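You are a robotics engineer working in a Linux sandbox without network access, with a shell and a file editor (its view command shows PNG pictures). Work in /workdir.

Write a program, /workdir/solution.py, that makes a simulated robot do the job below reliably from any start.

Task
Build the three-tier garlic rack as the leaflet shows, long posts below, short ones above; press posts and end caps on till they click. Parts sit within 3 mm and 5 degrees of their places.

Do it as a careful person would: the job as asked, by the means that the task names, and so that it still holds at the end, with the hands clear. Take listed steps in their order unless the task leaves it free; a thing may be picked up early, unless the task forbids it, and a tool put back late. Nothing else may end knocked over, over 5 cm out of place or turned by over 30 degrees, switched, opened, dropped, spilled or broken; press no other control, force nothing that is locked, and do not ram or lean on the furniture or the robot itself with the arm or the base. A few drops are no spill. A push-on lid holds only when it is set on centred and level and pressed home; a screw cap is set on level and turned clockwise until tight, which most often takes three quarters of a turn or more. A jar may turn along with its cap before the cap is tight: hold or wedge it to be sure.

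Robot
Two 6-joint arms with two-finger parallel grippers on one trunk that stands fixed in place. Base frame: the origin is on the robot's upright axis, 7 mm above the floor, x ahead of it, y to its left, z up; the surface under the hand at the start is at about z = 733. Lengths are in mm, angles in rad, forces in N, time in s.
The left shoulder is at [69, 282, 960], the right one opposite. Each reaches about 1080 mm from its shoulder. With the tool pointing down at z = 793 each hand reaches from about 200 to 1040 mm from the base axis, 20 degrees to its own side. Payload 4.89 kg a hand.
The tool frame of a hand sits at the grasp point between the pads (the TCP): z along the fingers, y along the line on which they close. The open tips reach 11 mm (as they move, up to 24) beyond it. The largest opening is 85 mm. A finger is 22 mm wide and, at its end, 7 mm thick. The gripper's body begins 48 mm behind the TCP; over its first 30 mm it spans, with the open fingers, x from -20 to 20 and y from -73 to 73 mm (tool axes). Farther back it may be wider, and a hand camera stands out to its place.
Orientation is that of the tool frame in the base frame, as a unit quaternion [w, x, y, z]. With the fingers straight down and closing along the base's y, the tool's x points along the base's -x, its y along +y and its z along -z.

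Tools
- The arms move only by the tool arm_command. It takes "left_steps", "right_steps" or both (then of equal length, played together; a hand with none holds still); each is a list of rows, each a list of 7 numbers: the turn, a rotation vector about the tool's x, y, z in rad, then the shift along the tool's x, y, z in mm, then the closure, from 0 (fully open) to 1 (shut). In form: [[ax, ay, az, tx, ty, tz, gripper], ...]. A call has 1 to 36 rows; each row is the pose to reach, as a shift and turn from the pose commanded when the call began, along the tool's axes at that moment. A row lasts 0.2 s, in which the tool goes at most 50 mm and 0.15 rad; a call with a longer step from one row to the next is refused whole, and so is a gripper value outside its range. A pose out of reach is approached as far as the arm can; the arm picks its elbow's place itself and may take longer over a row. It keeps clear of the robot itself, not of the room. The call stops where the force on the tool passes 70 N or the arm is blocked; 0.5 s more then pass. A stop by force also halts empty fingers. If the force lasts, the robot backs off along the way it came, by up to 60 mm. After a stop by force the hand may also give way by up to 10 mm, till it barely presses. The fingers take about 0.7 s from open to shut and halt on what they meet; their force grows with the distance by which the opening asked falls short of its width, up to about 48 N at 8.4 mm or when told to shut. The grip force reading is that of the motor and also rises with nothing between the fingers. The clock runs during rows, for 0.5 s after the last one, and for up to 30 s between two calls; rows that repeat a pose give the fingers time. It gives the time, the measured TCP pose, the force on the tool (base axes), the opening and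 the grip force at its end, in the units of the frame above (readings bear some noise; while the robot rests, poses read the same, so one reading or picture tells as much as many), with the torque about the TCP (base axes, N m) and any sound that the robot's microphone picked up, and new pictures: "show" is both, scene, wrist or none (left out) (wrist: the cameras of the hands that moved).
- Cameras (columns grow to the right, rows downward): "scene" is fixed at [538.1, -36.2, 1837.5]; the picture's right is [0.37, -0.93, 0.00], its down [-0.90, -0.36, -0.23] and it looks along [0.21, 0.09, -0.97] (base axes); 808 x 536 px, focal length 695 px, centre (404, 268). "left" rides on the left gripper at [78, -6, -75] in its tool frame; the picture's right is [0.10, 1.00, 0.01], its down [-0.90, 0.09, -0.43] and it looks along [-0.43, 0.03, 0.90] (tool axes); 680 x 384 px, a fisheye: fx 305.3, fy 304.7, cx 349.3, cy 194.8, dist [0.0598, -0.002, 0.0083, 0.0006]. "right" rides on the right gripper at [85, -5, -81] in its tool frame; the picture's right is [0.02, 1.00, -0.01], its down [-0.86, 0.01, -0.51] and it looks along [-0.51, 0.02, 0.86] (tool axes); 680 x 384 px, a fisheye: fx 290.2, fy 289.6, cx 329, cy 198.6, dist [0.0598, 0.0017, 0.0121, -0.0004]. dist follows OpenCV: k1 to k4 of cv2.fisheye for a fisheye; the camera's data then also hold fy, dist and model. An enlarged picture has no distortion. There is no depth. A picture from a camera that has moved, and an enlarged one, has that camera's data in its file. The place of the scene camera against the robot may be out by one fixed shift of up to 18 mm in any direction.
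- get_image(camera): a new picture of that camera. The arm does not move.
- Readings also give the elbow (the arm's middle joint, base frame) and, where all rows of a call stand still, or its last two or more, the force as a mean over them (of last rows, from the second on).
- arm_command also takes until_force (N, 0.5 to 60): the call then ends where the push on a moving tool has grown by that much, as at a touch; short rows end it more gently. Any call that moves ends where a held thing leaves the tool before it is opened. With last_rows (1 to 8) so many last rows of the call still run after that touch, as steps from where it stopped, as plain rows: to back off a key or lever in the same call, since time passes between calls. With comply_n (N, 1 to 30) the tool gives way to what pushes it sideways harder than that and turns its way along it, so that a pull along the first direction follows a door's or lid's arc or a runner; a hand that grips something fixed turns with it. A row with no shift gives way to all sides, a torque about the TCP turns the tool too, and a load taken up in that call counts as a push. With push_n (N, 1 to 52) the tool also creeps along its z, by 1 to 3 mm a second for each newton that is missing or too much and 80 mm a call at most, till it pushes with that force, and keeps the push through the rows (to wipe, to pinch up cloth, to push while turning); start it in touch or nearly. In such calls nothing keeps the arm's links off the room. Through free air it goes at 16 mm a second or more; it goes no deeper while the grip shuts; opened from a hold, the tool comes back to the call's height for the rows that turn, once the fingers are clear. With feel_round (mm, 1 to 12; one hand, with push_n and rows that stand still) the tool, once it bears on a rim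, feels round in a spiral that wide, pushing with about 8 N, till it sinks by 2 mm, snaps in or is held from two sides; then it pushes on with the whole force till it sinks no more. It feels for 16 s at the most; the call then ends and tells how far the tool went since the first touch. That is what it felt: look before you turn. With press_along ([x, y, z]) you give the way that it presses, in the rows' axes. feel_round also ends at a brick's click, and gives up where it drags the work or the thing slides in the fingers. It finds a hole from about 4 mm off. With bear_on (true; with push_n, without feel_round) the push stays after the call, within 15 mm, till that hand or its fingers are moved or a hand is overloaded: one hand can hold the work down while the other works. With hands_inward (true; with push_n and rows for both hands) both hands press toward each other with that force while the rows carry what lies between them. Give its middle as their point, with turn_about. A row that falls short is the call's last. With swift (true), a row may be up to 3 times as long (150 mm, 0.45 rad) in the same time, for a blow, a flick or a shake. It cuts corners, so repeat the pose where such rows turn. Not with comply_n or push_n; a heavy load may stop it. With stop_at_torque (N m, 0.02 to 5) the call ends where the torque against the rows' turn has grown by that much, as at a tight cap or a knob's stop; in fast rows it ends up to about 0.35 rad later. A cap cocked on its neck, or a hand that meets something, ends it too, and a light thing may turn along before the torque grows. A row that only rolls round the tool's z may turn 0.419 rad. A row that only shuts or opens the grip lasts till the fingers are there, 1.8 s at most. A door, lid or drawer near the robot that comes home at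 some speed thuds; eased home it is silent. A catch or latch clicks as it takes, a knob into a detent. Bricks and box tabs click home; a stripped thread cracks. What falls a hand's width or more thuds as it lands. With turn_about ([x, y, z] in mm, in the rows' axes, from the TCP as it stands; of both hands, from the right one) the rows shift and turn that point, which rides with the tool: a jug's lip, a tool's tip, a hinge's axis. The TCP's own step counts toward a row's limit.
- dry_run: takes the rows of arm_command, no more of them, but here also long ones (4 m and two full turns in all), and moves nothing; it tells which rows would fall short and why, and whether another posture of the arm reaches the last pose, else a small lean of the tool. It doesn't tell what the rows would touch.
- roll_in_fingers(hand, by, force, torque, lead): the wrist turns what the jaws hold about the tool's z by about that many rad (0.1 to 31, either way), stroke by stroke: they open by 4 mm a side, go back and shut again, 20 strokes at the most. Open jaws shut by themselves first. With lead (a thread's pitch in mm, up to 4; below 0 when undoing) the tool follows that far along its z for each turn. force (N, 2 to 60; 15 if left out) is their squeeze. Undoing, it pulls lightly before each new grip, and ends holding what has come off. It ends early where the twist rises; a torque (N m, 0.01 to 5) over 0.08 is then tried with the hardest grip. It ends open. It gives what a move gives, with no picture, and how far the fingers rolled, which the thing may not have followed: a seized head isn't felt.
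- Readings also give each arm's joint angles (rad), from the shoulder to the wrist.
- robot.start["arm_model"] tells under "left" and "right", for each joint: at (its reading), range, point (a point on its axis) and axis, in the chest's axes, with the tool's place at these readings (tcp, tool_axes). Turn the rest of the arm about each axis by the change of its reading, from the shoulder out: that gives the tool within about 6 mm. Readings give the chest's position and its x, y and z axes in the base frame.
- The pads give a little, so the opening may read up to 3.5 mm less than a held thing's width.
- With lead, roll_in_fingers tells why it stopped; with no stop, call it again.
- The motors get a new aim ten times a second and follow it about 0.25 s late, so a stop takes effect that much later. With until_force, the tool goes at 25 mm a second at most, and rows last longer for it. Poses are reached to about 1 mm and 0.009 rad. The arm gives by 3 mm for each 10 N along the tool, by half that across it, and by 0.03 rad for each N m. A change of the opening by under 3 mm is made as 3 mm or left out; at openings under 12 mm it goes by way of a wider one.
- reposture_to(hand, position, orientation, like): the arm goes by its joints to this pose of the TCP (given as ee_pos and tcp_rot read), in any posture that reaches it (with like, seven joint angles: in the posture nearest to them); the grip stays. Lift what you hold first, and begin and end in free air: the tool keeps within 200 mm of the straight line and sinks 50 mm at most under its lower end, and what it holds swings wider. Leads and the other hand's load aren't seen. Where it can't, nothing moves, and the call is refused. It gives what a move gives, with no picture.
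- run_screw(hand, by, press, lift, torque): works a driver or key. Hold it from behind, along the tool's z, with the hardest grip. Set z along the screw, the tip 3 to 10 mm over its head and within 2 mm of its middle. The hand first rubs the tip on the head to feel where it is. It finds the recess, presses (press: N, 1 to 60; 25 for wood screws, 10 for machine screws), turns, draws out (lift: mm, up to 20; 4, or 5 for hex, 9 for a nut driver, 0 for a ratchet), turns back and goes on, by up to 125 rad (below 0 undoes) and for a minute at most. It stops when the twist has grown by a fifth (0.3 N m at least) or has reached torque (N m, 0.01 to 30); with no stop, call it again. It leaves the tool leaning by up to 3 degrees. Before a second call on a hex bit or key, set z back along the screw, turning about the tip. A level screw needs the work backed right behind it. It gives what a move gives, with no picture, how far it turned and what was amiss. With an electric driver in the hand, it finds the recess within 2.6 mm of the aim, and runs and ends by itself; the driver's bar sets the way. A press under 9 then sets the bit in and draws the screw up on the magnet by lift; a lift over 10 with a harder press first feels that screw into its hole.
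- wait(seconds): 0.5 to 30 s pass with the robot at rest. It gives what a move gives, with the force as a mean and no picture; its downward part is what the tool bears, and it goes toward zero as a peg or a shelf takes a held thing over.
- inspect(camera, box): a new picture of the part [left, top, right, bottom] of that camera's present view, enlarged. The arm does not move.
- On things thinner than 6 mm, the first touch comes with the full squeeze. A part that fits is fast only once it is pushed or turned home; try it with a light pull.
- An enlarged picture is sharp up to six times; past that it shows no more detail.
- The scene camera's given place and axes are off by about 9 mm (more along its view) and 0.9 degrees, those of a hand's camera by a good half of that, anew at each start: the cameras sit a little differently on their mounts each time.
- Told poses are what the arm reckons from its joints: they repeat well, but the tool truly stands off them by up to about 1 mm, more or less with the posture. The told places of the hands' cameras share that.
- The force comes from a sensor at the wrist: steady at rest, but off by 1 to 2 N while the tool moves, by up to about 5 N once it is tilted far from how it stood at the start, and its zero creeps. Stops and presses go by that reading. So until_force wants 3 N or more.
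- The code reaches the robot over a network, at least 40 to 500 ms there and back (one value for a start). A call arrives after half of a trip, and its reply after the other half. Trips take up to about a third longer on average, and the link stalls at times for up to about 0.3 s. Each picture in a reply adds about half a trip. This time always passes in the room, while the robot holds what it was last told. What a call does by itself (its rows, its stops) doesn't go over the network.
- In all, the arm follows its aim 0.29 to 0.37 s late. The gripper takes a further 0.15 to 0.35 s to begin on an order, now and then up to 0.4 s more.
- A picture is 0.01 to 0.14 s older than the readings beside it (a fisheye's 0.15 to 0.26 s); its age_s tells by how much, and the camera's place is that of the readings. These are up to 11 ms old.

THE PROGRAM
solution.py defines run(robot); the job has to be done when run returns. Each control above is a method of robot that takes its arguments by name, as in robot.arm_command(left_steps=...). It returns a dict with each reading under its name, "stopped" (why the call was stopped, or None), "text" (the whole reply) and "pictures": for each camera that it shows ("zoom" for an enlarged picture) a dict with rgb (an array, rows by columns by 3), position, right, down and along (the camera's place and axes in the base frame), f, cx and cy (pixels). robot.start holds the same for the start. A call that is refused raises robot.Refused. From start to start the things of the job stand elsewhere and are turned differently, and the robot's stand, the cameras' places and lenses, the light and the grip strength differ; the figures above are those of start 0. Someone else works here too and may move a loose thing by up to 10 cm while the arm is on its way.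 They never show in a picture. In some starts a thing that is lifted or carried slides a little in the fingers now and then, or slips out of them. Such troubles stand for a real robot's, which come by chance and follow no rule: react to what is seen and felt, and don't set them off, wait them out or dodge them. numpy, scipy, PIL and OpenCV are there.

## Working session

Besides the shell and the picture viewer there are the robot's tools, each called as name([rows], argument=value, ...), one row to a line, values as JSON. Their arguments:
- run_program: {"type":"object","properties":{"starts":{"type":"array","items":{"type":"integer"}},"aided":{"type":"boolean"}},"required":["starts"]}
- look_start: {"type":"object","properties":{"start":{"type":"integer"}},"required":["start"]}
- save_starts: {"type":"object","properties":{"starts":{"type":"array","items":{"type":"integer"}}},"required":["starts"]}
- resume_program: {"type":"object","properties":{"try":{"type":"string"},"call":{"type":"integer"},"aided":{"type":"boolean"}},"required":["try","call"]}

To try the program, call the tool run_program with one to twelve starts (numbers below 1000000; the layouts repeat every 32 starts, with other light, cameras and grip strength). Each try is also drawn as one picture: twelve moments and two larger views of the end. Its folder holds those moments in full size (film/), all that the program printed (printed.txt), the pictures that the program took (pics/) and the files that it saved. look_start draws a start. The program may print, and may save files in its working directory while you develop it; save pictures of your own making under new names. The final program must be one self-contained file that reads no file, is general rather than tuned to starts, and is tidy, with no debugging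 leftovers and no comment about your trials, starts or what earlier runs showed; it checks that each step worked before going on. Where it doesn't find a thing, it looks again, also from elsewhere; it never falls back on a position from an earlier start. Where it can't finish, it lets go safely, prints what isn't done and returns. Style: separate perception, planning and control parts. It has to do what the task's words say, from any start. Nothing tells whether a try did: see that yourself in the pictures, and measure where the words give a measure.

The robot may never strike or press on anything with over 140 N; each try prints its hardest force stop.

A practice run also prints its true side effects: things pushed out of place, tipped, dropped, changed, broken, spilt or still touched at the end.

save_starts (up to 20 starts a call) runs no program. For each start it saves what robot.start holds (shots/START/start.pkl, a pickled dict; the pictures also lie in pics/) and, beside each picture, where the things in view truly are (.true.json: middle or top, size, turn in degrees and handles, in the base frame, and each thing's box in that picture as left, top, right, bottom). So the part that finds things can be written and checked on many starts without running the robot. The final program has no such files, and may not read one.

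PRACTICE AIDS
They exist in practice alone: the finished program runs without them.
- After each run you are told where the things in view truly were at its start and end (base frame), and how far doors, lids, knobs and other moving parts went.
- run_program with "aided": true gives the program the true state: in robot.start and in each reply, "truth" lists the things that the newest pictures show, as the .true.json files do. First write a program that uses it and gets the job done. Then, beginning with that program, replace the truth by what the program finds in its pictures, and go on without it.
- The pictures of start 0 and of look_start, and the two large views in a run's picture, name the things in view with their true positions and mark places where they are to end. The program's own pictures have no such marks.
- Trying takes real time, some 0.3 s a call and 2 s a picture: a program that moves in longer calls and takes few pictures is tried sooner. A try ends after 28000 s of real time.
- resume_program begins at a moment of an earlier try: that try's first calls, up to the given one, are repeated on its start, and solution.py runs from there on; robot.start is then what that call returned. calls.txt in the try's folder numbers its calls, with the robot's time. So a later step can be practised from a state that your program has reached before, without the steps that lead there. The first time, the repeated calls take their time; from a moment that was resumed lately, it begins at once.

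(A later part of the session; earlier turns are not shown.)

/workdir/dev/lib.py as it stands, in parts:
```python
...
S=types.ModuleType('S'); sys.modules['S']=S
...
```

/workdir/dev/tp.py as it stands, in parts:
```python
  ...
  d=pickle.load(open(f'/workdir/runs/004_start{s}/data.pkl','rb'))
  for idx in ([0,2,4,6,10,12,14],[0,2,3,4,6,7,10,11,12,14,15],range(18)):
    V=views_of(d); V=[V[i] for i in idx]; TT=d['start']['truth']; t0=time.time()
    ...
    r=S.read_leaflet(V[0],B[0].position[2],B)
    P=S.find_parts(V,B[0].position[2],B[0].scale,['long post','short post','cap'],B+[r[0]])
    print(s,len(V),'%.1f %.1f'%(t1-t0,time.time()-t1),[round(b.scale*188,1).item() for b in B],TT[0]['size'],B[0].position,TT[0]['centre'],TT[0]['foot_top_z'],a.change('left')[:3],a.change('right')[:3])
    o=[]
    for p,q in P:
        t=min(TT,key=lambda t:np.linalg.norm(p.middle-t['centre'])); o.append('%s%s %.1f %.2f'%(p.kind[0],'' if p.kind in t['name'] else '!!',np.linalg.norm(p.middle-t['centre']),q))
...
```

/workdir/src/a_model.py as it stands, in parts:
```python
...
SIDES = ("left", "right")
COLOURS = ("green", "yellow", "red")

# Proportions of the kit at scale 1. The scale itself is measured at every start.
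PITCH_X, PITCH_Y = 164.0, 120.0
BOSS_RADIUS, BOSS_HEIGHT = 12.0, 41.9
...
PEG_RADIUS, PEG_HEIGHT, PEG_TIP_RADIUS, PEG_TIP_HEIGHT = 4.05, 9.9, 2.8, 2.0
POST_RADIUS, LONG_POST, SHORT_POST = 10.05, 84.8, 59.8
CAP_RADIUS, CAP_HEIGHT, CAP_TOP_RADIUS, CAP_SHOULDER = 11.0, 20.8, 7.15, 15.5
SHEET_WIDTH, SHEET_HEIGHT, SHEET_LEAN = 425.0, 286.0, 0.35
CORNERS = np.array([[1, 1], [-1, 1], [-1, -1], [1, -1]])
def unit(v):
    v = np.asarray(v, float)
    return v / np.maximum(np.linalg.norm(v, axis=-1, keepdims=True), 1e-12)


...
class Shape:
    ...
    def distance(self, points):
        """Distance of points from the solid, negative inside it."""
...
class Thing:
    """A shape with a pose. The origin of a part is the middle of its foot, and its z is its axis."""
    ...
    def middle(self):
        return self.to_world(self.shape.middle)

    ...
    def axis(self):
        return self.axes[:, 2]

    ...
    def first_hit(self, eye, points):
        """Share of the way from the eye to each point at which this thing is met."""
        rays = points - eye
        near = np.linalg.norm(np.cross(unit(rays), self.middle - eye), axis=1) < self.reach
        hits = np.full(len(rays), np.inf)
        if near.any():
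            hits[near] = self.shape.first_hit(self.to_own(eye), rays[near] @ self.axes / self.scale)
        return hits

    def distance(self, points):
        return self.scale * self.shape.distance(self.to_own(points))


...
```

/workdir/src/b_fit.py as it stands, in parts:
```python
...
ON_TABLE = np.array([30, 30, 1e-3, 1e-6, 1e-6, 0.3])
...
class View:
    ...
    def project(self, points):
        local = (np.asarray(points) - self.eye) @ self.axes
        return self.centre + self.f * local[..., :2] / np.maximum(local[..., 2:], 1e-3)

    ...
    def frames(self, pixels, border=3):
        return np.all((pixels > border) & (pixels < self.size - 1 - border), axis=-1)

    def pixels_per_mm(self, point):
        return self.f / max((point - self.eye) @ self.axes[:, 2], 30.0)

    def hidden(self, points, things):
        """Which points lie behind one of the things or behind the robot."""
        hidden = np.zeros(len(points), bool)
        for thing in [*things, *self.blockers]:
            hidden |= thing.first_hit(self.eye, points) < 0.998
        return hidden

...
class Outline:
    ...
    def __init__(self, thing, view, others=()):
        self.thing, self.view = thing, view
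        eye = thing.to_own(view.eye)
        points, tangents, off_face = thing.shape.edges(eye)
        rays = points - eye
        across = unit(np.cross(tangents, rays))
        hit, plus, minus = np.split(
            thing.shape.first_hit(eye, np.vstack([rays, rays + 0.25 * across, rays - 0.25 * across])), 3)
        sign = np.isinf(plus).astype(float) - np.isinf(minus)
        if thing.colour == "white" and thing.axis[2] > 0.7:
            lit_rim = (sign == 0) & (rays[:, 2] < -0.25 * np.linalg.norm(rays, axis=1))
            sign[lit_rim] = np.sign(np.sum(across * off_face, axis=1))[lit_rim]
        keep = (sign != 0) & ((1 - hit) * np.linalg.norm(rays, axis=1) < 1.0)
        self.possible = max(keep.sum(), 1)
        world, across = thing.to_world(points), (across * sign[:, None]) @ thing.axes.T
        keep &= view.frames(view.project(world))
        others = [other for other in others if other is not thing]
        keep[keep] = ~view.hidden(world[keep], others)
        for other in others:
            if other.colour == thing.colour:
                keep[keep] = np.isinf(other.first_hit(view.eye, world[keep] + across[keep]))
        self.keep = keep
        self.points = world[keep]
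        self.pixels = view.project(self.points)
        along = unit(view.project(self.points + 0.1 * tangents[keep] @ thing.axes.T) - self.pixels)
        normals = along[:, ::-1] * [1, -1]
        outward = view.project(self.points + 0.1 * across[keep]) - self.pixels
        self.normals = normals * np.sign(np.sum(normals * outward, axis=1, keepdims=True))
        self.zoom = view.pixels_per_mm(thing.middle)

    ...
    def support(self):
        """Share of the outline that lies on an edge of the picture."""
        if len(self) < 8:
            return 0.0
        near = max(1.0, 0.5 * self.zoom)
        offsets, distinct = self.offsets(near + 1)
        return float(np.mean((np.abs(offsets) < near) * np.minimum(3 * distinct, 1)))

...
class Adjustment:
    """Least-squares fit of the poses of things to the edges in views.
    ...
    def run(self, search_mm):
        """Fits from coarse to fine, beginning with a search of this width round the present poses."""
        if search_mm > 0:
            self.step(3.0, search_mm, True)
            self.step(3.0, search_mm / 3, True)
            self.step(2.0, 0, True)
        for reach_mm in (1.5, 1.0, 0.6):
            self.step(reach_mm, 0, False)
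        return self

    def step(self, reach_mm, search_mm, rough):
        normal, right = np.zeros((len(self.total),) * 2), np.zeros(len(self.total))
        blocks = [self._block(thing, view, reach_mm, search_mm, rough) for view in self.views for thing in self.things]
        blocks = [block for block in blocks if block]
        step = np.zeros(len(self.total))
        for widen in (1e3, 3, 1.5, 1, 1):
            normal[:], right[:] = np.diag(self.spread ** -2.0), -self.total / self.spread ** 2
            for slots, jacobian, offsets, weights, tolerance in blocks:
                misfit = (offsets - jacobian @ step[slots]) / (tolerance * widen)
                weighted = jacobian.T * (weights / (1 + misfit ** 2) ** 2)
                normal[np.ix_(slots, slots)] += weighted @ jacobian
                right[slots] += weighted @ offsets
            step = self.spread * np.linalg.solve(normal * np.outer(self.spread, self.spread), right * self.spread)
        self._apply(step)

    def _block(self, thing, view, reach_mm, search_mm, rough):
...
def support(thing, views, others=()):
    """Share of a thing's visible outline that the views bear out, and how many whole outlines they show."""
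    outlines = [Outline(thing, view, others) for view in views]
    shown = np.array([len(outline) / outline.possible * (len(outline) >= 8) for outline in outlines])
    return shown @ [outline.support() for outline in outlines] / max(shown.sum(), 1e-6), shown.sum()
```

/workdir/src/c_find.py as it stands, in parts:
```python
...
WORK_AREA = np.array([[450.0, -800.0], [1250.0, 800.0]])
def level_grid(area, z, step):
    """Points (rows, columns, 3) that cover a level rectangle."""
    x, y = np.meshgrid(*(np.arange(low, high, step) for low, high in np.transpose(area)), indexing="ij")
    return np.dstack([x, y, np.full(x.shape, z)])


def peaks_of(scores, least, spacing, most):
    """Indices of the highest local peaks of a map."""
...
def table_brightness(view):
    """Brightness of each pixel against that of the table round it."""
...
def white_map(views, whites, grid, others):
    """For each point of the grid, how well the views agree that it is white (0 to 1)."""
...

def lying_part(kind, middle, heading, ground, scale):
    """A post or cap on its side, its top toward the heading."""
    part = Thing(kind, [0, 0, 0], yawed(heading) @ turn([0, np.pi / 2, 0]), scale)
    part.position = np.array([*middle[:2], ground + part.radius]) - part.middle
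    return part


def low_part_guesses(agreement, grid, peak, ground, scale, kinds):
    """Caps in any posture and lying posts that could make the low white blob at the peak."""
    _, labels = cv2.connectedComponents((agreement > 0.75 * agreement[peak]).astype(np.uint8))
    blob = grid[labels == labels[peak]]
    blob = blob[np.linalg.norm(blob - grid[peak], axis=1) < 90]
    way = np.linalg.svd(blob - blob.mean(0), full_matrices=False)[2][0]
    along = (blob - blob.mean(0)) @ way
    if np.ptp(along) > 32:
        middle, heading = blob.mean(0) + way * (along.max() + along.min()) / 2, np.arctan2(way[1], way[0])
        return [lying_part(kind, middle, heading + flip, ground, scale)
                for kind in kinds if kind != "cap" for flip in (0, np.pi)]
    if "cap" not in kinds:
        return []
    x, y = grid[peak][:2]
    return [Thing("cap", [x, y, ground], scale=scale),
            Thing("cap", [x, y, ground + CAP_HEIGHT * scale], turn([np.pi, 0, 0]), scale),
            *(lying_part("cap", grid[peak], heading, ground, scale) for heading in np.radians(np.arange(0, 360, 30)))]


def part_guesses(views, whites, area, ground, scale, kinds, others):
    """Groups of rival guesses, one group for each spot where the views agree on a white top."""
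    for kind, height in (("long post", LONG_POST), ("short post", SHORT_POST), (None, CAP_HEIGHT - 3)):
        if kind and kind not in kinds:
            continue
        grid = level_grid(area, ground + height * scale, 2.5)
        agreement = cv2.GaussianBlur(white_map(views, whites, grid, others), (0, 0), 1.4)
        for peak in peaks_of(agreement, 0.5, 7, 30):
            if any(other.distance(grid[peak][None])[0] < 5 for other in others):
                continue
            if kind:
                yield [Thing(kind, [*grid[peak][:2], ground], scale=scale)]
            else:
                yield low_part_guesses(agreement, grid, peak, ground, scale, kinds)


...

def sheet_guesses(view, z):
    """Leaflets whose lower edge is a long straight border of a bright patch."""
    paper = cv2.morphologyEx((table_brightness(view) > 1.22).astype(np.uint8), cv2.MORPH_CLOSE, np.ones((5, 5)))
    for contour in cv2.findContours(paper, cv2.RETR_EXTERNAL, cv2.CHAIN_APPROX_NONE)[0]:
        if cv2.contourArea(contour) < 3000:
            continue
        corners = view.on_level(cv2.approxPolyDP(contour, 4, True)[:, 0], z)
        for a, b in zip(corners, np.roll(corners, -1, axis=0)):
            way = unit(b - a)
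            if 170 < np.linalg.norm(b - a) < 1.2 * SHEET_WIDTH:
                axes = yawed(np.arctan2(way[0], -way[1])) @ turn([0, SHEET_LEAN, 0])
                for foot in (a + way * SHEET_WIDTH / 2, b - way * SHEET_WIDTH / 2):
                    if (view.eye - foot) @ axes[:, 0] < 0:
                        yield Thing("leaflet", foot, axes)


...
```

```bash
cd /workdir; python3 - <<'E'
s=open('src/a_model.py').read()
s=s.replace('425.0, 286.0, 0.35','425.0, 308.0, 0.524')
s=s.replace('''        rays = points - eye
        near = np.linalg.norm(np.cross(unit(rays), self.middle - eye), axis=1) < self.reach
''','''        rays, toward = points - eye, self.middle - eye
        near = toward @ toward - (unit(rays) @ toward) ** 2 < self.reach ** 2
''')
open('src/a_model.py','w').write(s)
s=open('src/b_fit.py').read()
s=s.replace('''        others = [other for other in others if other is not thing]
''','''        others = [other for other in others if other is not thing and view.may_overlap(thing, other)]
''')
s=s.replace('''    def hidden(self''','''    def may_overlap(self, thing, other):
        a, b = thing.middle - self.eye, other.middle - self.eye
        far_a, far_b = np.sqrt(a @ a), np.sqrt(b @ b)
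        return a @ b > far_a * far_b * np.cos(min(1.5 * (thing.reach / far_a + other.reach / far_b), np.pi))

    def may_show(self, thing):
        return self.frames(self.project(thing.middle), -2 * thing.reach * self.pixels_per_mm(thing.middle))

    def hidden(self''')
s=s.replace('''        self.keep = keep
''','''        self.flank = ((np.abs(tangents[:, 2]) > 0.99) & (points[:, 2] < thing.shape.high[2] - PEG_HEIGHT))[keep]
''')
s=s.replace('''        """Share of the outline that lies on an edge of the picture."""''','''        """Share of the outline that lies on an edge of the picture; ends tell more than flanks do."""''')
s=s.replace('''        return float(np.mean((np.abs(offsets) < near) * np.minimum(3 * distinct, 1)))''','''        return np.average((np.abs(offsets) < near) * np.minimum(3 * distinct, 1), weights=1 - 0.7 * self.flank)''')
s=s.replace('''        blocks = [self._block(thing, view, reach_mm, search_mm, rough) for view in self.views for thing in self.things]
''','''        blocks = [self._block(thing, view, reach_mm, search_mm, rough)
                  for view in self.views for thing in self.things if view.may_show(thing)]
''')
s=s.replace('''            self.step(3.0, search_mm, True)
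            self.step(3.0, search_mm / 3, True)
            self.step(2.0, 0, True)
''','''            self.step(3.0, search_mm, True)
        if search_mm > 4:
            self.step(3.0, search_mm / 3, True)
            self.step(2.0, 0, True)
''')
open('src/b_fit.py','w').write(s)
s=open('src/c_find.py').read()
a=s.index('def part_guesses'); b=s.index('def sheet_guesses')
s=s[:a]+'''def part_guesses(views, whites, area, ground, scale, kinds, others, least):
    """Groups of rival guesses, one group for each spot where the views agree on a white top."""
    for height in (LONG_POST, SHORT_POST, CAP_HEIGHT - 3):
        grid = level_grid(area, ground + height * scale, 2.5)
        agreement = cv2.GaussianBlur(white_map(views, whites, grid, others), (0, 0), 1.4)
        for peak in peaks_of(agreement, least, 7, 30):
            if any(other.distance(grid[peak][None])[0] < 5 for other in others):
                continue
            if height > CAP_HEIGHT:
                yield [Thing(kind, [*grid[peak][:2], ground], scale=scale) for kind in kinds if kind != "cap"]
            else:
                yield low_part_guesses(agreement, grid, peak, ground, scale, kinds)


def find_parts(views, ground, scale, wanted, others, area=WORK_AREA):
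    """Posts and caps on a level; wanted tells how many of each kind. Clear finds come first and hide what is behind."""
    whites = [np.clip((table_brightness(view) - 1.15) / 0.25, 0, 1).astype(np.float32) for view in views]
    others, found = list(others), []
    for least_agreement, least_support in ((0.7, 0.68), (0.45, 0.55)):
        if all(sum(part.kind == kind for _, part in found) >= count for kind, count in wanted.items()):
            break
        for rivals in part_guesses(views, whites, area, ground, scale, PARTS, others, least_agreement):
            best, best_support = None, least_support
            for part in rivals:
                Adjustment([part], views, ON_TABLE, others).run(3)
                borne, shown = support(part, views, others)
                apart = all(other.distance(part.middle[None])[0] > 4 for other in others)
                if borne > best_support and shown > 1.2 and apart:
                    best, best_support = part, borne
                if best and best.kind == "cap" and best.axis[2] > 0.9 and best_support > 0.72:
                    break
            if best:
                others.append(best)
                found.append((best_support, best))
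    ranked = [part for _, part in sorted(found, key=lambda find: -find[0])]
    return [part for kind, count in wanted.items() for part in [p for p in ranked if p.kind == kind][:count]]


'''+s[b:]
s=s.replace('ground, scale, PARTS, others, least_agreement','ground, scale, others, least_agreement').replace('ground, scale, kinds, others, least','ground, scale, others, least').replace('ground, scale, kinds)','ground, scale)').replace('for kind in kinds if kind != "cap"','for kind in POSTS').replace('''    if "cap" not in kinds:
        return []
''','')
open('src/c_find.py','w').write(s)
s=open('src/a_model.py').read()
s=s.replace('''COLOURS = ("green", "yellow", "red")
''','''COLOURS = ("green", "yellow", "red")
POSTS = ("long post", "short post")
PARTS = (*POSTS, "cap")
''')
open('src/a_model.py','w').write(s)
s=open('dev/tp.py').read()
s=s.replace("    a=S.Adj","    for b in B: b.scale=B[0].scale\n    a=S.Adj").replace("['long post','short post','cap']","{k:4 for k in S.PARTS}").replace("for p,q in P:","for p in P:\n        q=S.support(p,V,P+B)[0]").replace(",range(18)","")
open('dev/tp.py','w').write(s)
E
cd dev; python3 tp.py
```

```text
0 7 3.5 13.9 [178.0, 178.0, 178.0] [180.0, 136.0, 50.0] [832.782 -46.384 734.586] [833.0, -47.0, 758.0] [733.0, 782.0] [-1.963 -5.006 -6.328] [ 0.689  0.444 -2.181]
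    12 l 1.6 0.86 | l 1.6 0.85 | l 2.1 0.80 | l 2.5 0.76 | s 1.6 0.83 | s 1.9 0.80 | s 2.6 0.79 | s 1.7 0.78 | c 1.5 0.72 | c 1.7 0.68 | c 2.1 0.67 | c 1.7 0.63
0 11 4.1 12.1 [178.1, 178.1, 178.1] [180.0, 136.0, 50.0] [832.85  -46.454 734.411] [833.0, -47.0, 758.0] [733.0, 782.0] [-1.835 -5.304 -6.394] [ 0.684  0.509 -2.445]
    12 l 1.4 0.88 | l 1.5 0.79 | l 1.8 0.79 | l 2.2 0.74 | s 1.5 0.83 | s 1.7 0.84 | s 1.6 0.82 | s 2.2 0.79 | c 1.3 0.72 | c 1.5 0.71 | c 1.5 0.70 | c 1.9 0.70
[935.909 314.806 738.705] 0.5411901202907211 (np.float64(0.9449576723031055), np.float64(1.5142857142857145))
{'y+': (36, -0.2), 'y-': (139, 0.4), 'bot': (249, 0.2)}
5 7 2.5 5.7 [189.5, 189.5, 189.5] [190.0, 144.0, 53.0] [836.999 -14.66  745.041] [837.0, -14.0, 771.0] [745.0, 798.0] [-3.947  4.328  4.288] [-5.467 -4.757 -4.159]
    12 l 0.5 0.94 | l 0.6 0.93 | l 0.7 0.92 | l 0.3 0.91 | s 1.2 0.95 | s 0.9 0.94 | s 0.2 0.94 | s 1.2 0.92 | c 1.0 0.81 | c 1.0 0.78 | c 0.9 0.77 | c 0.5 0.76
5 11 3.3 12.0 [189.2, 189.2, 189.2] [190.0, 144.0, 53.0] [836.874 -14.65  745.452] [837.0, -14.0, 771.0] [745.0, 798.0] [-4.062  4.514  4.209] [-5.414 -4.578 -4.181]
    12 l 0.9 0.95 | l 0.5 0.94 | l 0.5 0.94 | l 0.1 0.93 | s 1.4 0.95 | s 1.3 0.95 | s 0.5 0.94 | s 1.5 0.94 | c 1.0 0.84 | c 0.7 0.84 | c 1.0 0.79 | c 0.3 0.78
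[994.777 304.277 754.755] 0.5580693046804875 (np.float64(0.5809468604673755), np.float64(1.367857142857143))
{'y+': (54, -0.1), 'top': (36, 0.0), 'y-': (75, -10.8), 'bot': (218, -1.2)}
28 7 3.0 5.6 [196.2, 196.2, 196.2] [197.0, 150.0, 55.0] [850.98   -7.568 733.712] [851.0, -7.0, 760.0] [733.0, 787.0] [-2.148  1.347  6.617] [-2.444 -4.405 -2.137]
    12 l 1.2 0.93 | l 1.1 0.87 | l 1.3 0.84 | l 1.2 0.79 | s 1.3 0.95 | s 1.3 0.95 | s 1.3 0.92 | s 1.1 0.86 | c 0.8 0.81 | c 0.9 0.75 | c 0.6 0.74 | c 0.6 0.70
28 11 3.9 13.0 [196.2, 196.2, 196.2] [197.0, 150.0, 55.0] [851.129  -7.575 733.395] [851.0, -7.0, 760.0] [733.0, 787.0] [-2.087  0.995  6.942] [-2.313 -4.805 -1.735]
    12 l 0.9 0.92 | l 0.8 0.89 | l 1.0 0.84 | l 0.9 0.83 | s 1.1 0.96 | s 1.1 0.93 | s 1.2 0.92 | s 0.9 0.87 | c 0.8 0.81 | c 0.8 0.77 | c 0.5 0.76 | c 0.3 0.71
[1126.391  158.746  738.391] 0.516921701699837 (np.float64(0.8218272618555872), np.float64(1.9392857142857143))
{'y+': (62, 0.0), 'bot': (333, 0.0)}
```

```bash
cd /workdir && ls -la . src dev runs && cat src/a_model.py
```

```text
.:
total 68
drwxr-xr-x  8 agent agent  4096 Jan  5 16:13 .
drwxr-xr-x 22 root  root   4096 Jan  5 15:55 ..
drwxr-xr-x  2 agent agent  4096 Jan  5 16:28 dev
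drwxr-xr-x  2 agent agent  4096 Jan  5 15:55 pics
drwxr-xr-x  7 agent agent  4096 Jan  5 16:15 runs
drwxr-xr-x 54 agent agent  4096 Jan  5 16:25 shots
-rw-r--r--  1 agent agent 31798 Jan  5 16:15 solution.py
drwxr-xr-x  2 agent agent  4096 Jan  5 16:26 src
drwxr-xr-x  3 agent agent  4096 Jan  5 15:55 start0

dev:
total 4920
drwxr-xr-x 2 agent agent   4096 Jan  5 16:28 .
drwxr-xr-x 8 agent agent   4096 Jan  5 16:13 ..
-rw-r--r-- 1 agent agent   3520 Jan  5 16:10 base.py
-rw-r--r-- 1 agent agent   2656 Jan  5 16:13 dims.py
-rw-r--r-- 1 agent agent   1716 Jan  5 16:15 e1.py
-rw-r--r-- 1 agent agent   3305 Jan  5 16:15 exp.py
-rw-r--r-- 1 agent agent   1552 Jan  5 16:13 lib.py
-rw-r--r-- 1 agent agent 550420 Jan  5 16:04 m0.jpg
-rw-r--r-- 1 agent agent 551114 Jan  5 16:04 m12.jpg
-rw-r--r-- 1 agent agent 583141 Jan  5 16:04 m18.jpg
-rw-r--r-- 1 agent agent 572059 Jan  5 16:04 m24.jpg
-rw-r--r-- 1 agent agent 550751 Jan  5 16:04 m30.jpg
-rw-r--r-- 1 agent agent 552467 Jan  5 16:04 m6.jpg
-rw-r--r-- 1 agent agent    421 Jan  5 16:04 mont.py
-rw-r--r-- 1 agent agent 803539 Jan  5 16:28 t.jpg
-rw-r--r-- 1 agent agent 272098 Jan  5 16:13 t0.jpg
-rw-r--r-- 1 agent agent 270750 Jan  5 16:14 t28.jpg
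-rw-r--r-- 1 agent agent 261237 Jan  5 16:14 t5.jpg
-rw-r--r-- 1 agent agent   1197 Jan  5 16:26 tf.py
-rw-r--r-- 1 agent agent    644 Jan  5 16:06 tile.py
-rw-r--r-- 1 agent agent   1569 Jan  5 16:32 tp.py
-rw-r--r-- 1 agent agent    335 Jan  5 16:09 truth.py

runs:
total 28
drwxr-xr-x 7 agent agent 4096 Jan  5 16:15 .
drwxr-xr-x 8 agent agent 4096 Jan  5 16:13 ..
drwxr-xr-x 4 agent agent 4096 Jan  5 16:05 003_start12
drwxr-xr-x 4 agent agent 4096 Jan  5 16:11 004_start0
drwxr-xr-x 4 agent agent 4096 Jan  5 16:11 004_start28
drwxr-xr-x 4 agent agent 4096 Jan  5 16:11 004_start5
drwxr-xr-x 4 agent agent 4096 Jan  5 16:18 005_start0

src:
total 48
drwxr-xr-x 2 agent agent  4096 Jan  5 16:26 .
drwxr-xr-x 8 agent agent  4096 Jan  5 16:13 ..
-rw-r--r-- 1 agent agent 11422 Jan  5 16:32 a_model.py
-rw-r--r-- 1 agent agent 14449 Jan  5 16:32 b_fit.py
-rw-r--r-- 1 agent agent 11444 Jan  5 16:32 c_find.py
"""Builds the three-tier garlic rack shown on the leaflet.

Parts of this file: the model of the things, perception, planning, control and the job itself.
Lengths are in mm, angles in rad and forces in N, all in the base frame unless said otherwise.
"""
from dataclasses import dataclass
from functools import lru_cache

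import cv2
import numpy as np
from scipy.spatial.transform import Rotation

# ======================================================================================
# Model: geometry and the shapes of the things
# ======================================================================================

UP = np.array([0.0, 0.0, 1.0])
SIDES = ("left", "right")
COLOURS = ("green", "yellow", "red")
POSTS = ("long post", "short post")
PARTS = (*POSTS, "cap")

# Proportions of the kit at scale 1. The scale itself is measured at every start.
PITCH_X, PITCH_Y = 164.0, 120.0
BOSS_RADIUS, BOSS_HEIGHT = 12.0, 41.9
WALL_HALF, WALL_TOP, FLOOR_TOP = 2.0, 41.3, 4.0
PEG_RADIUS, PEG_HEIGHT, PEG_TIP_RADIUS, PEG_TIP_HEIGHT = 4.05, 9.9, 2.8, 2.0
POST_RADIUS, LONG_POST, SHORT_POST = 10.05, 84.8, 59.8
CAP_RADIUS, CAP_HEIGHT, CAP_TOP_RADIUS, CAP_SHOULDER = 11.0, 20.8, 7.15, 15.5
SHEET_WIDTH, SHEET_HEIGHT, SHEET_LEAN = 425.0, 308.0, 0.524
CORNERS = np.array([[1, 1], [-1, 1], [-1, -1], [1, -1]])


def unit(v):
    v = np.asarray(v, float)
    return v / np.maximum(np.linalg.norm(v, axis=-1, keepdims=True), 1e-12)


def turn(vector):
    """Rotation matrix (or matrices) of a rotation vector."""
    return Rotation.from_rotvec(vector).as_matrix()


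def turn_vector(matrix):
    return Rotation.from_matrix(matrix).as_rotvec()


def yawed(angle):
    return turn(np.multiply.outer(angle, UP))


def angle_between(a, b):
    return np.arccos(np.clip(np.sum(unit(a) * unit(b), axis=-1), -1.0, 1.0))


class Shape:
    """A solid of upright cones (x, y, z0, z1, r0, r1) and boxes (low corner, high corner)."""

    def __init__(self, cones=(), boxes=(), lines=()):
        self.cones = np.array(cones, float).reshape(-1, 6)
        self.boxes = np.array(boxes, float).reshape(-1, 2, 3)
        self.lines = np.array(lines, float).reshape(-1, 2, 3)
        extremes = [self.boxes.reshape(-1, 3)]
        for x, y, z0, z1, r, _ in self.cones:
            extremes.append([[x - r, y - r, z0], [x + r, y + r, z1]])
        extremes = np.vstack(extremes)
        self.low, self.high = extremes.min(0), extremes.max(0)
        self.middle = (self.low + self.high) / 2
        self.reach = np.linalg.norm(self.high - self.low) / 2

    def first_hit(self, eye, rays):
        """Multiple of each ray at which it enters the solid; inf where it misses."""
        best = np.full(len(rays), np.inf)
        rays = np.where(np.abs(rays) < 1e-9, 1e-9, rays)
        if len(self.boxes):
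            ends = (self.boxes - eye)[None] / rays[:, None, None, :]
            enter, leave = ends.min(2).max(2), ends.max(2).min(2)
            best = np.where((enter < leave) & (enter > 0), enter, np.inf).min(1)
        if len(self.cones):
            x, y, z0, z1, r0, r1 = self.cones.T
            dx, dy, dz = rays.T[:, :, None]
            ox, oy, slope = eye[0] - x, eye[1] - y, (r1 - r0) / (z1 - z0)
            radius = r0 + slope * (eye[2] - z0)
            a = dx * dx + dy * dy - (slope * dz) ** 2 + 1e-12
            b = ox * dx + oy * dy - radius * slope * dz
            square = b * b - a * (ox * ox + oy * oy - radius * radius)
            for sign, z, r in ((-1, z0, r0), (1, z1, r1)):
                side = (sign * np.sqrt(np.abs(square)) - b) / a
                height = eye[2] + side * dz
                side = np.where((square > 0) & (height > z0) & (height < z1) & (side > 0), side, np.inf)
                end = (z - eye[2]) / dz
                end = np.where(((ox + end * dx) ** 2 + (oy + end * dy) ** 2 < r * r) & (end > 0), end, np.inf)
                best = np.minimum(best, np.minimum(side, end).min(1))
        return best

    def distance(self, points):
        """Distance of points from the solid, negative inside it."""
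        best = np.full(len(points), np.inf)
        for low, high in self.boxes:
            gap = np.maximum(low - points, points - high)
            best = np.minimum(best, np.linalg.norm(np.maximum(gap, 0), axis=1) + np.minimum(gap.max(1), 0))
        for x, y, z0, z1, r, _ in self.cones:
            across = np.hypot(points[:, 0] - x, points[:, 1] - y) - r
            along = np.maximum(z0 - points[:, 2], points[:, 2] - z1)
            outside = np.hypot(np.maximum(across, 0), np.maximum(along, 0))
            best = np.minimum(best, outside + np.minimum(np.maximum(across, along), 0))
        return best

    def edges(self, eye):
        """Points on rims and outlines, their tangents and, on the rims of top faces, the way off the face."""
        rows = []
        for x, y, z0, z1, r0, r1 in self.cones:
            angles = np.linspace(0, 2 * np.pi, 32 if r0 > 6 else 12, endpoint=False)
            out = np.column_stack([np.cos(angles), np.sin(angles), 0 * angles])
            covered = np.any((np.abs(self.cones[:, 2] - z1) < 0.01) & (np.abs(self.cones[:, 4] - r1) < 0.01))
            rows.append(np.hstack([[x, y, z1] + r1 * out, np.cross(UP, out), out * (not covered and r0 > 6)]))
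            if z0 == 0:
                rows.append(np.hstack([[x, y, z0] + r0 * out, np.cross(UP, out), 0 * out]))
            radius = r0 + (r1 - r0) * (eye[2] - z0) / (z1 - z0)
            span = np.hypot(eye[0] - x, eye[1] - y)
            if span > abs(radius):
                for sign in (-1, 1):
                    angle = np.arctan2(eye[1] - y, eye[0] - x) + sign * np.arccos(radius / span)
                    way = np.array([np.cos(angle), np.sin(angle), 0])
                    rows.append(self._along([x, y, z0] + r0 * way, [x, y, z1] + r1 * way, 3.3))
        rows += [self._along(a, b, 5.3) for a, b in self.lines]
        rows = np.vstack(rows)
        return rows[:, :3], rows[:, 3:6], rows[:, 6:]

    @staticmethod
    def _along(a, b, step):
        count = int(np.linalg.norm(b - a) / step) + 1
        points = a + np.outer((np.arange(count) + 0.5) / count, b - a)
        return np.hstack([points, np.tile(unit(b - a), (count, 1)), 0 * points])


def pegged(x, y, radius, height):
    """Cones of a cylinder with a peg on top."""
    neck = height + PEG_HEIGHT - PEG_TIP_HEIGHT
    return [(x, y, 0, height, radius, radius), (x, y, height, neck, PEG_RADIUS, PEG_RADIUS),
            (x, y, neck, height + PEG_HEIGHT, PEG_RADIUS, PEG_TIP_RADIUS)]


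def basket_shape():
    half = np.array([PITCH_X, PITCH_Y]) / 2
    cones = [cone for corner in CORNERS * half for cone in pegged(*corner, BOSS_RADIUS, BOSS_HEIGHT)]
    boxes, lines = [([*-half, 0], [*half, FLOOR_TOP])], []
    for out in np.array([[1, 0], [-1, 0], [0, 1], [0, -1]]):
        along = np.abs(out[::-1])
        outer, inner = out * (half + WALL_HALF), out * (half - WALL_HALF)
        ends = np.array([[*(outer + along * half), WALL_TOP], [*(inner - along * half), 0]])
        boxes.append((ends.min(0), ends.max(0)))
        free = along * (half - BOSS_RADIUS)
        lines += [([*(outer - free), z], [*(outer + free), z]) for z in (0, WALL_TOP)]
    return Shape(cones, boxes, lines)


@lru_cache(None)
def shape_of(kind):
    if kind == "basket":
        return basket_shape()
    if kind == "cap":
        return Shape([(0, 0, 0, CAP_SHOULDER, CAP_RADIUS, CAP_RADIUS),
                      (0, 0, CAP_SHOULDER, CAP_HEIGHT, CAP_RADIUS, CAP_TOP_RADIUS)])
    if kind == "leaflet":
        rim = [[0, y * SHEET_WIDTH / 2, (z + 1) * SHEET_HEIGHT / 2] for y, z in CORNERS]
        return Shape(boxes=[(rim[2], np.add(rim[0], [0.5, 0, 0]))], lines=[(rim[i - 1], rim[i]) for i in range(4)])
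    return Shape(pegged(0, 0, POST_RADIUS, LONG_POST if kind == "long post" else SHORT_POST))


@lru_cache(None)
def finger_shape(opening, margin):
    """What the fingers hide from the hand's camera, in the tool frame."""
    half, drop = opening / 2, finger_drop(opening)
    blocks = [([-11, half, -27 + drop], [11, half + 8, 11 + drop]),
              ([-11, half + 6, -27 + drop], [11, half + 15, -6 + drop]),
              ([-18, half, -47 + drop], [18, half + 33, -25 + drop]),
              ([-20, half / 2, -90], [20, 73, -40 + drop]),
              ([-36, 0, -90], [36, 73, -60])]
    boxes = []
    for block in np.array(blocks):
        for ends in (block, block * [1, -1, 1]):
            boxes.append((ends.min(0) - margin, ends.max(0) + margin))
    return Shape(boxes=boxes)


def finger_drop(opening):
    """How much farther the fingers reach at this opening than when fully open."""
    return np.sqrt(57.5 ** 2 - (opening / 2 - 5.7) ** 2) - 44.3


class Thing:
    """A shape with a pose. The origin of a part is the middle of its foot, and its z is its axis."""

    def __init__(self, kind, position, axes=None, scale=1.0, colour="white", shape=None):
        self.kind, self.colour, self.scale = kind, colour, scale
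        self.position = np.array(position, float)
        self.axes = np.eye(3) if axes is None else np.array(axes, float)
        self.shape = shape or shape_of(kind)

    @property
    def name(self):
        return f"{self.colour} basket" if self.kind == "basket" else self.kind

    @property
    def middle(self):
        return self.to_world(self.shape.middle)

    @property
    def axis(self):
        return self.axes[:, 2]

    @property
    def reach(self):
        return self.scale * self.shape.reach

    @property
    def radius(self):
        return self.scale * self.shape.cones[0, 4]

    @property
    def body_height(self):
        """Height of the cylinder that the fingers can hold and that the next part sits on."""
        return self.scale * self.shape.cones[0, 3]

    def copy(self):
        return Thing(self.kind, self.position, self.axes, self.scale, self.colour, self.shape)

    def to_world(self, points):
        return self.position + self.scale * np.asarray(points) @ self.axes.T

    def to_own(self, points):
        return (np.asarray(points) - self.position) @ self.axes / self.scale

    def first_hit(self, eye, points):
        """Share of the way from the eye to each point at which this thing is met."""
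        rays, toward = points - eye, self.middle - eye
        near = toward @ toward - (unit(rays) @ toward) ** 2 < self.reach ** 2
        hits = np.full(len(rays), np.inf)
        if near.any():
            hits[near] = self.shape.first_hit(self.to_own(eye), rays[near] @ self.axes / self.scale)
        return hits

    def distance(self, points):
        return self.scale * self.shape.distance(self.to_own(points))


class Balls:
    """A body made of balls, as which the robot's links hide things and stand in the way."""

    def __init__(self, centres, radii):
        self.centres, self.radii = centres, radii
        self.middle = centres.mean(0)
        self.reach = np.max(np.linalg.norm(centres - self.middle, axis=1) + radii)

    def first_hit(self, eye, points):
        length = np.linalg.norm(points - eye, axis=1, keepdims=True)
        along = (points - eye) / length @ (self.centres - eye).T
        met = (np.sum((self.centres - eye) ** 2, axis=1) - along ** 2 < self.radii ** 2) & (along > 0)
        return np.where(met, along / length, np.inf).min(1)

    def distance(self, points):
        return (np.linalg.norm(points[:, None] - self.centres, axis=2) - self.radii).min(1)
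```

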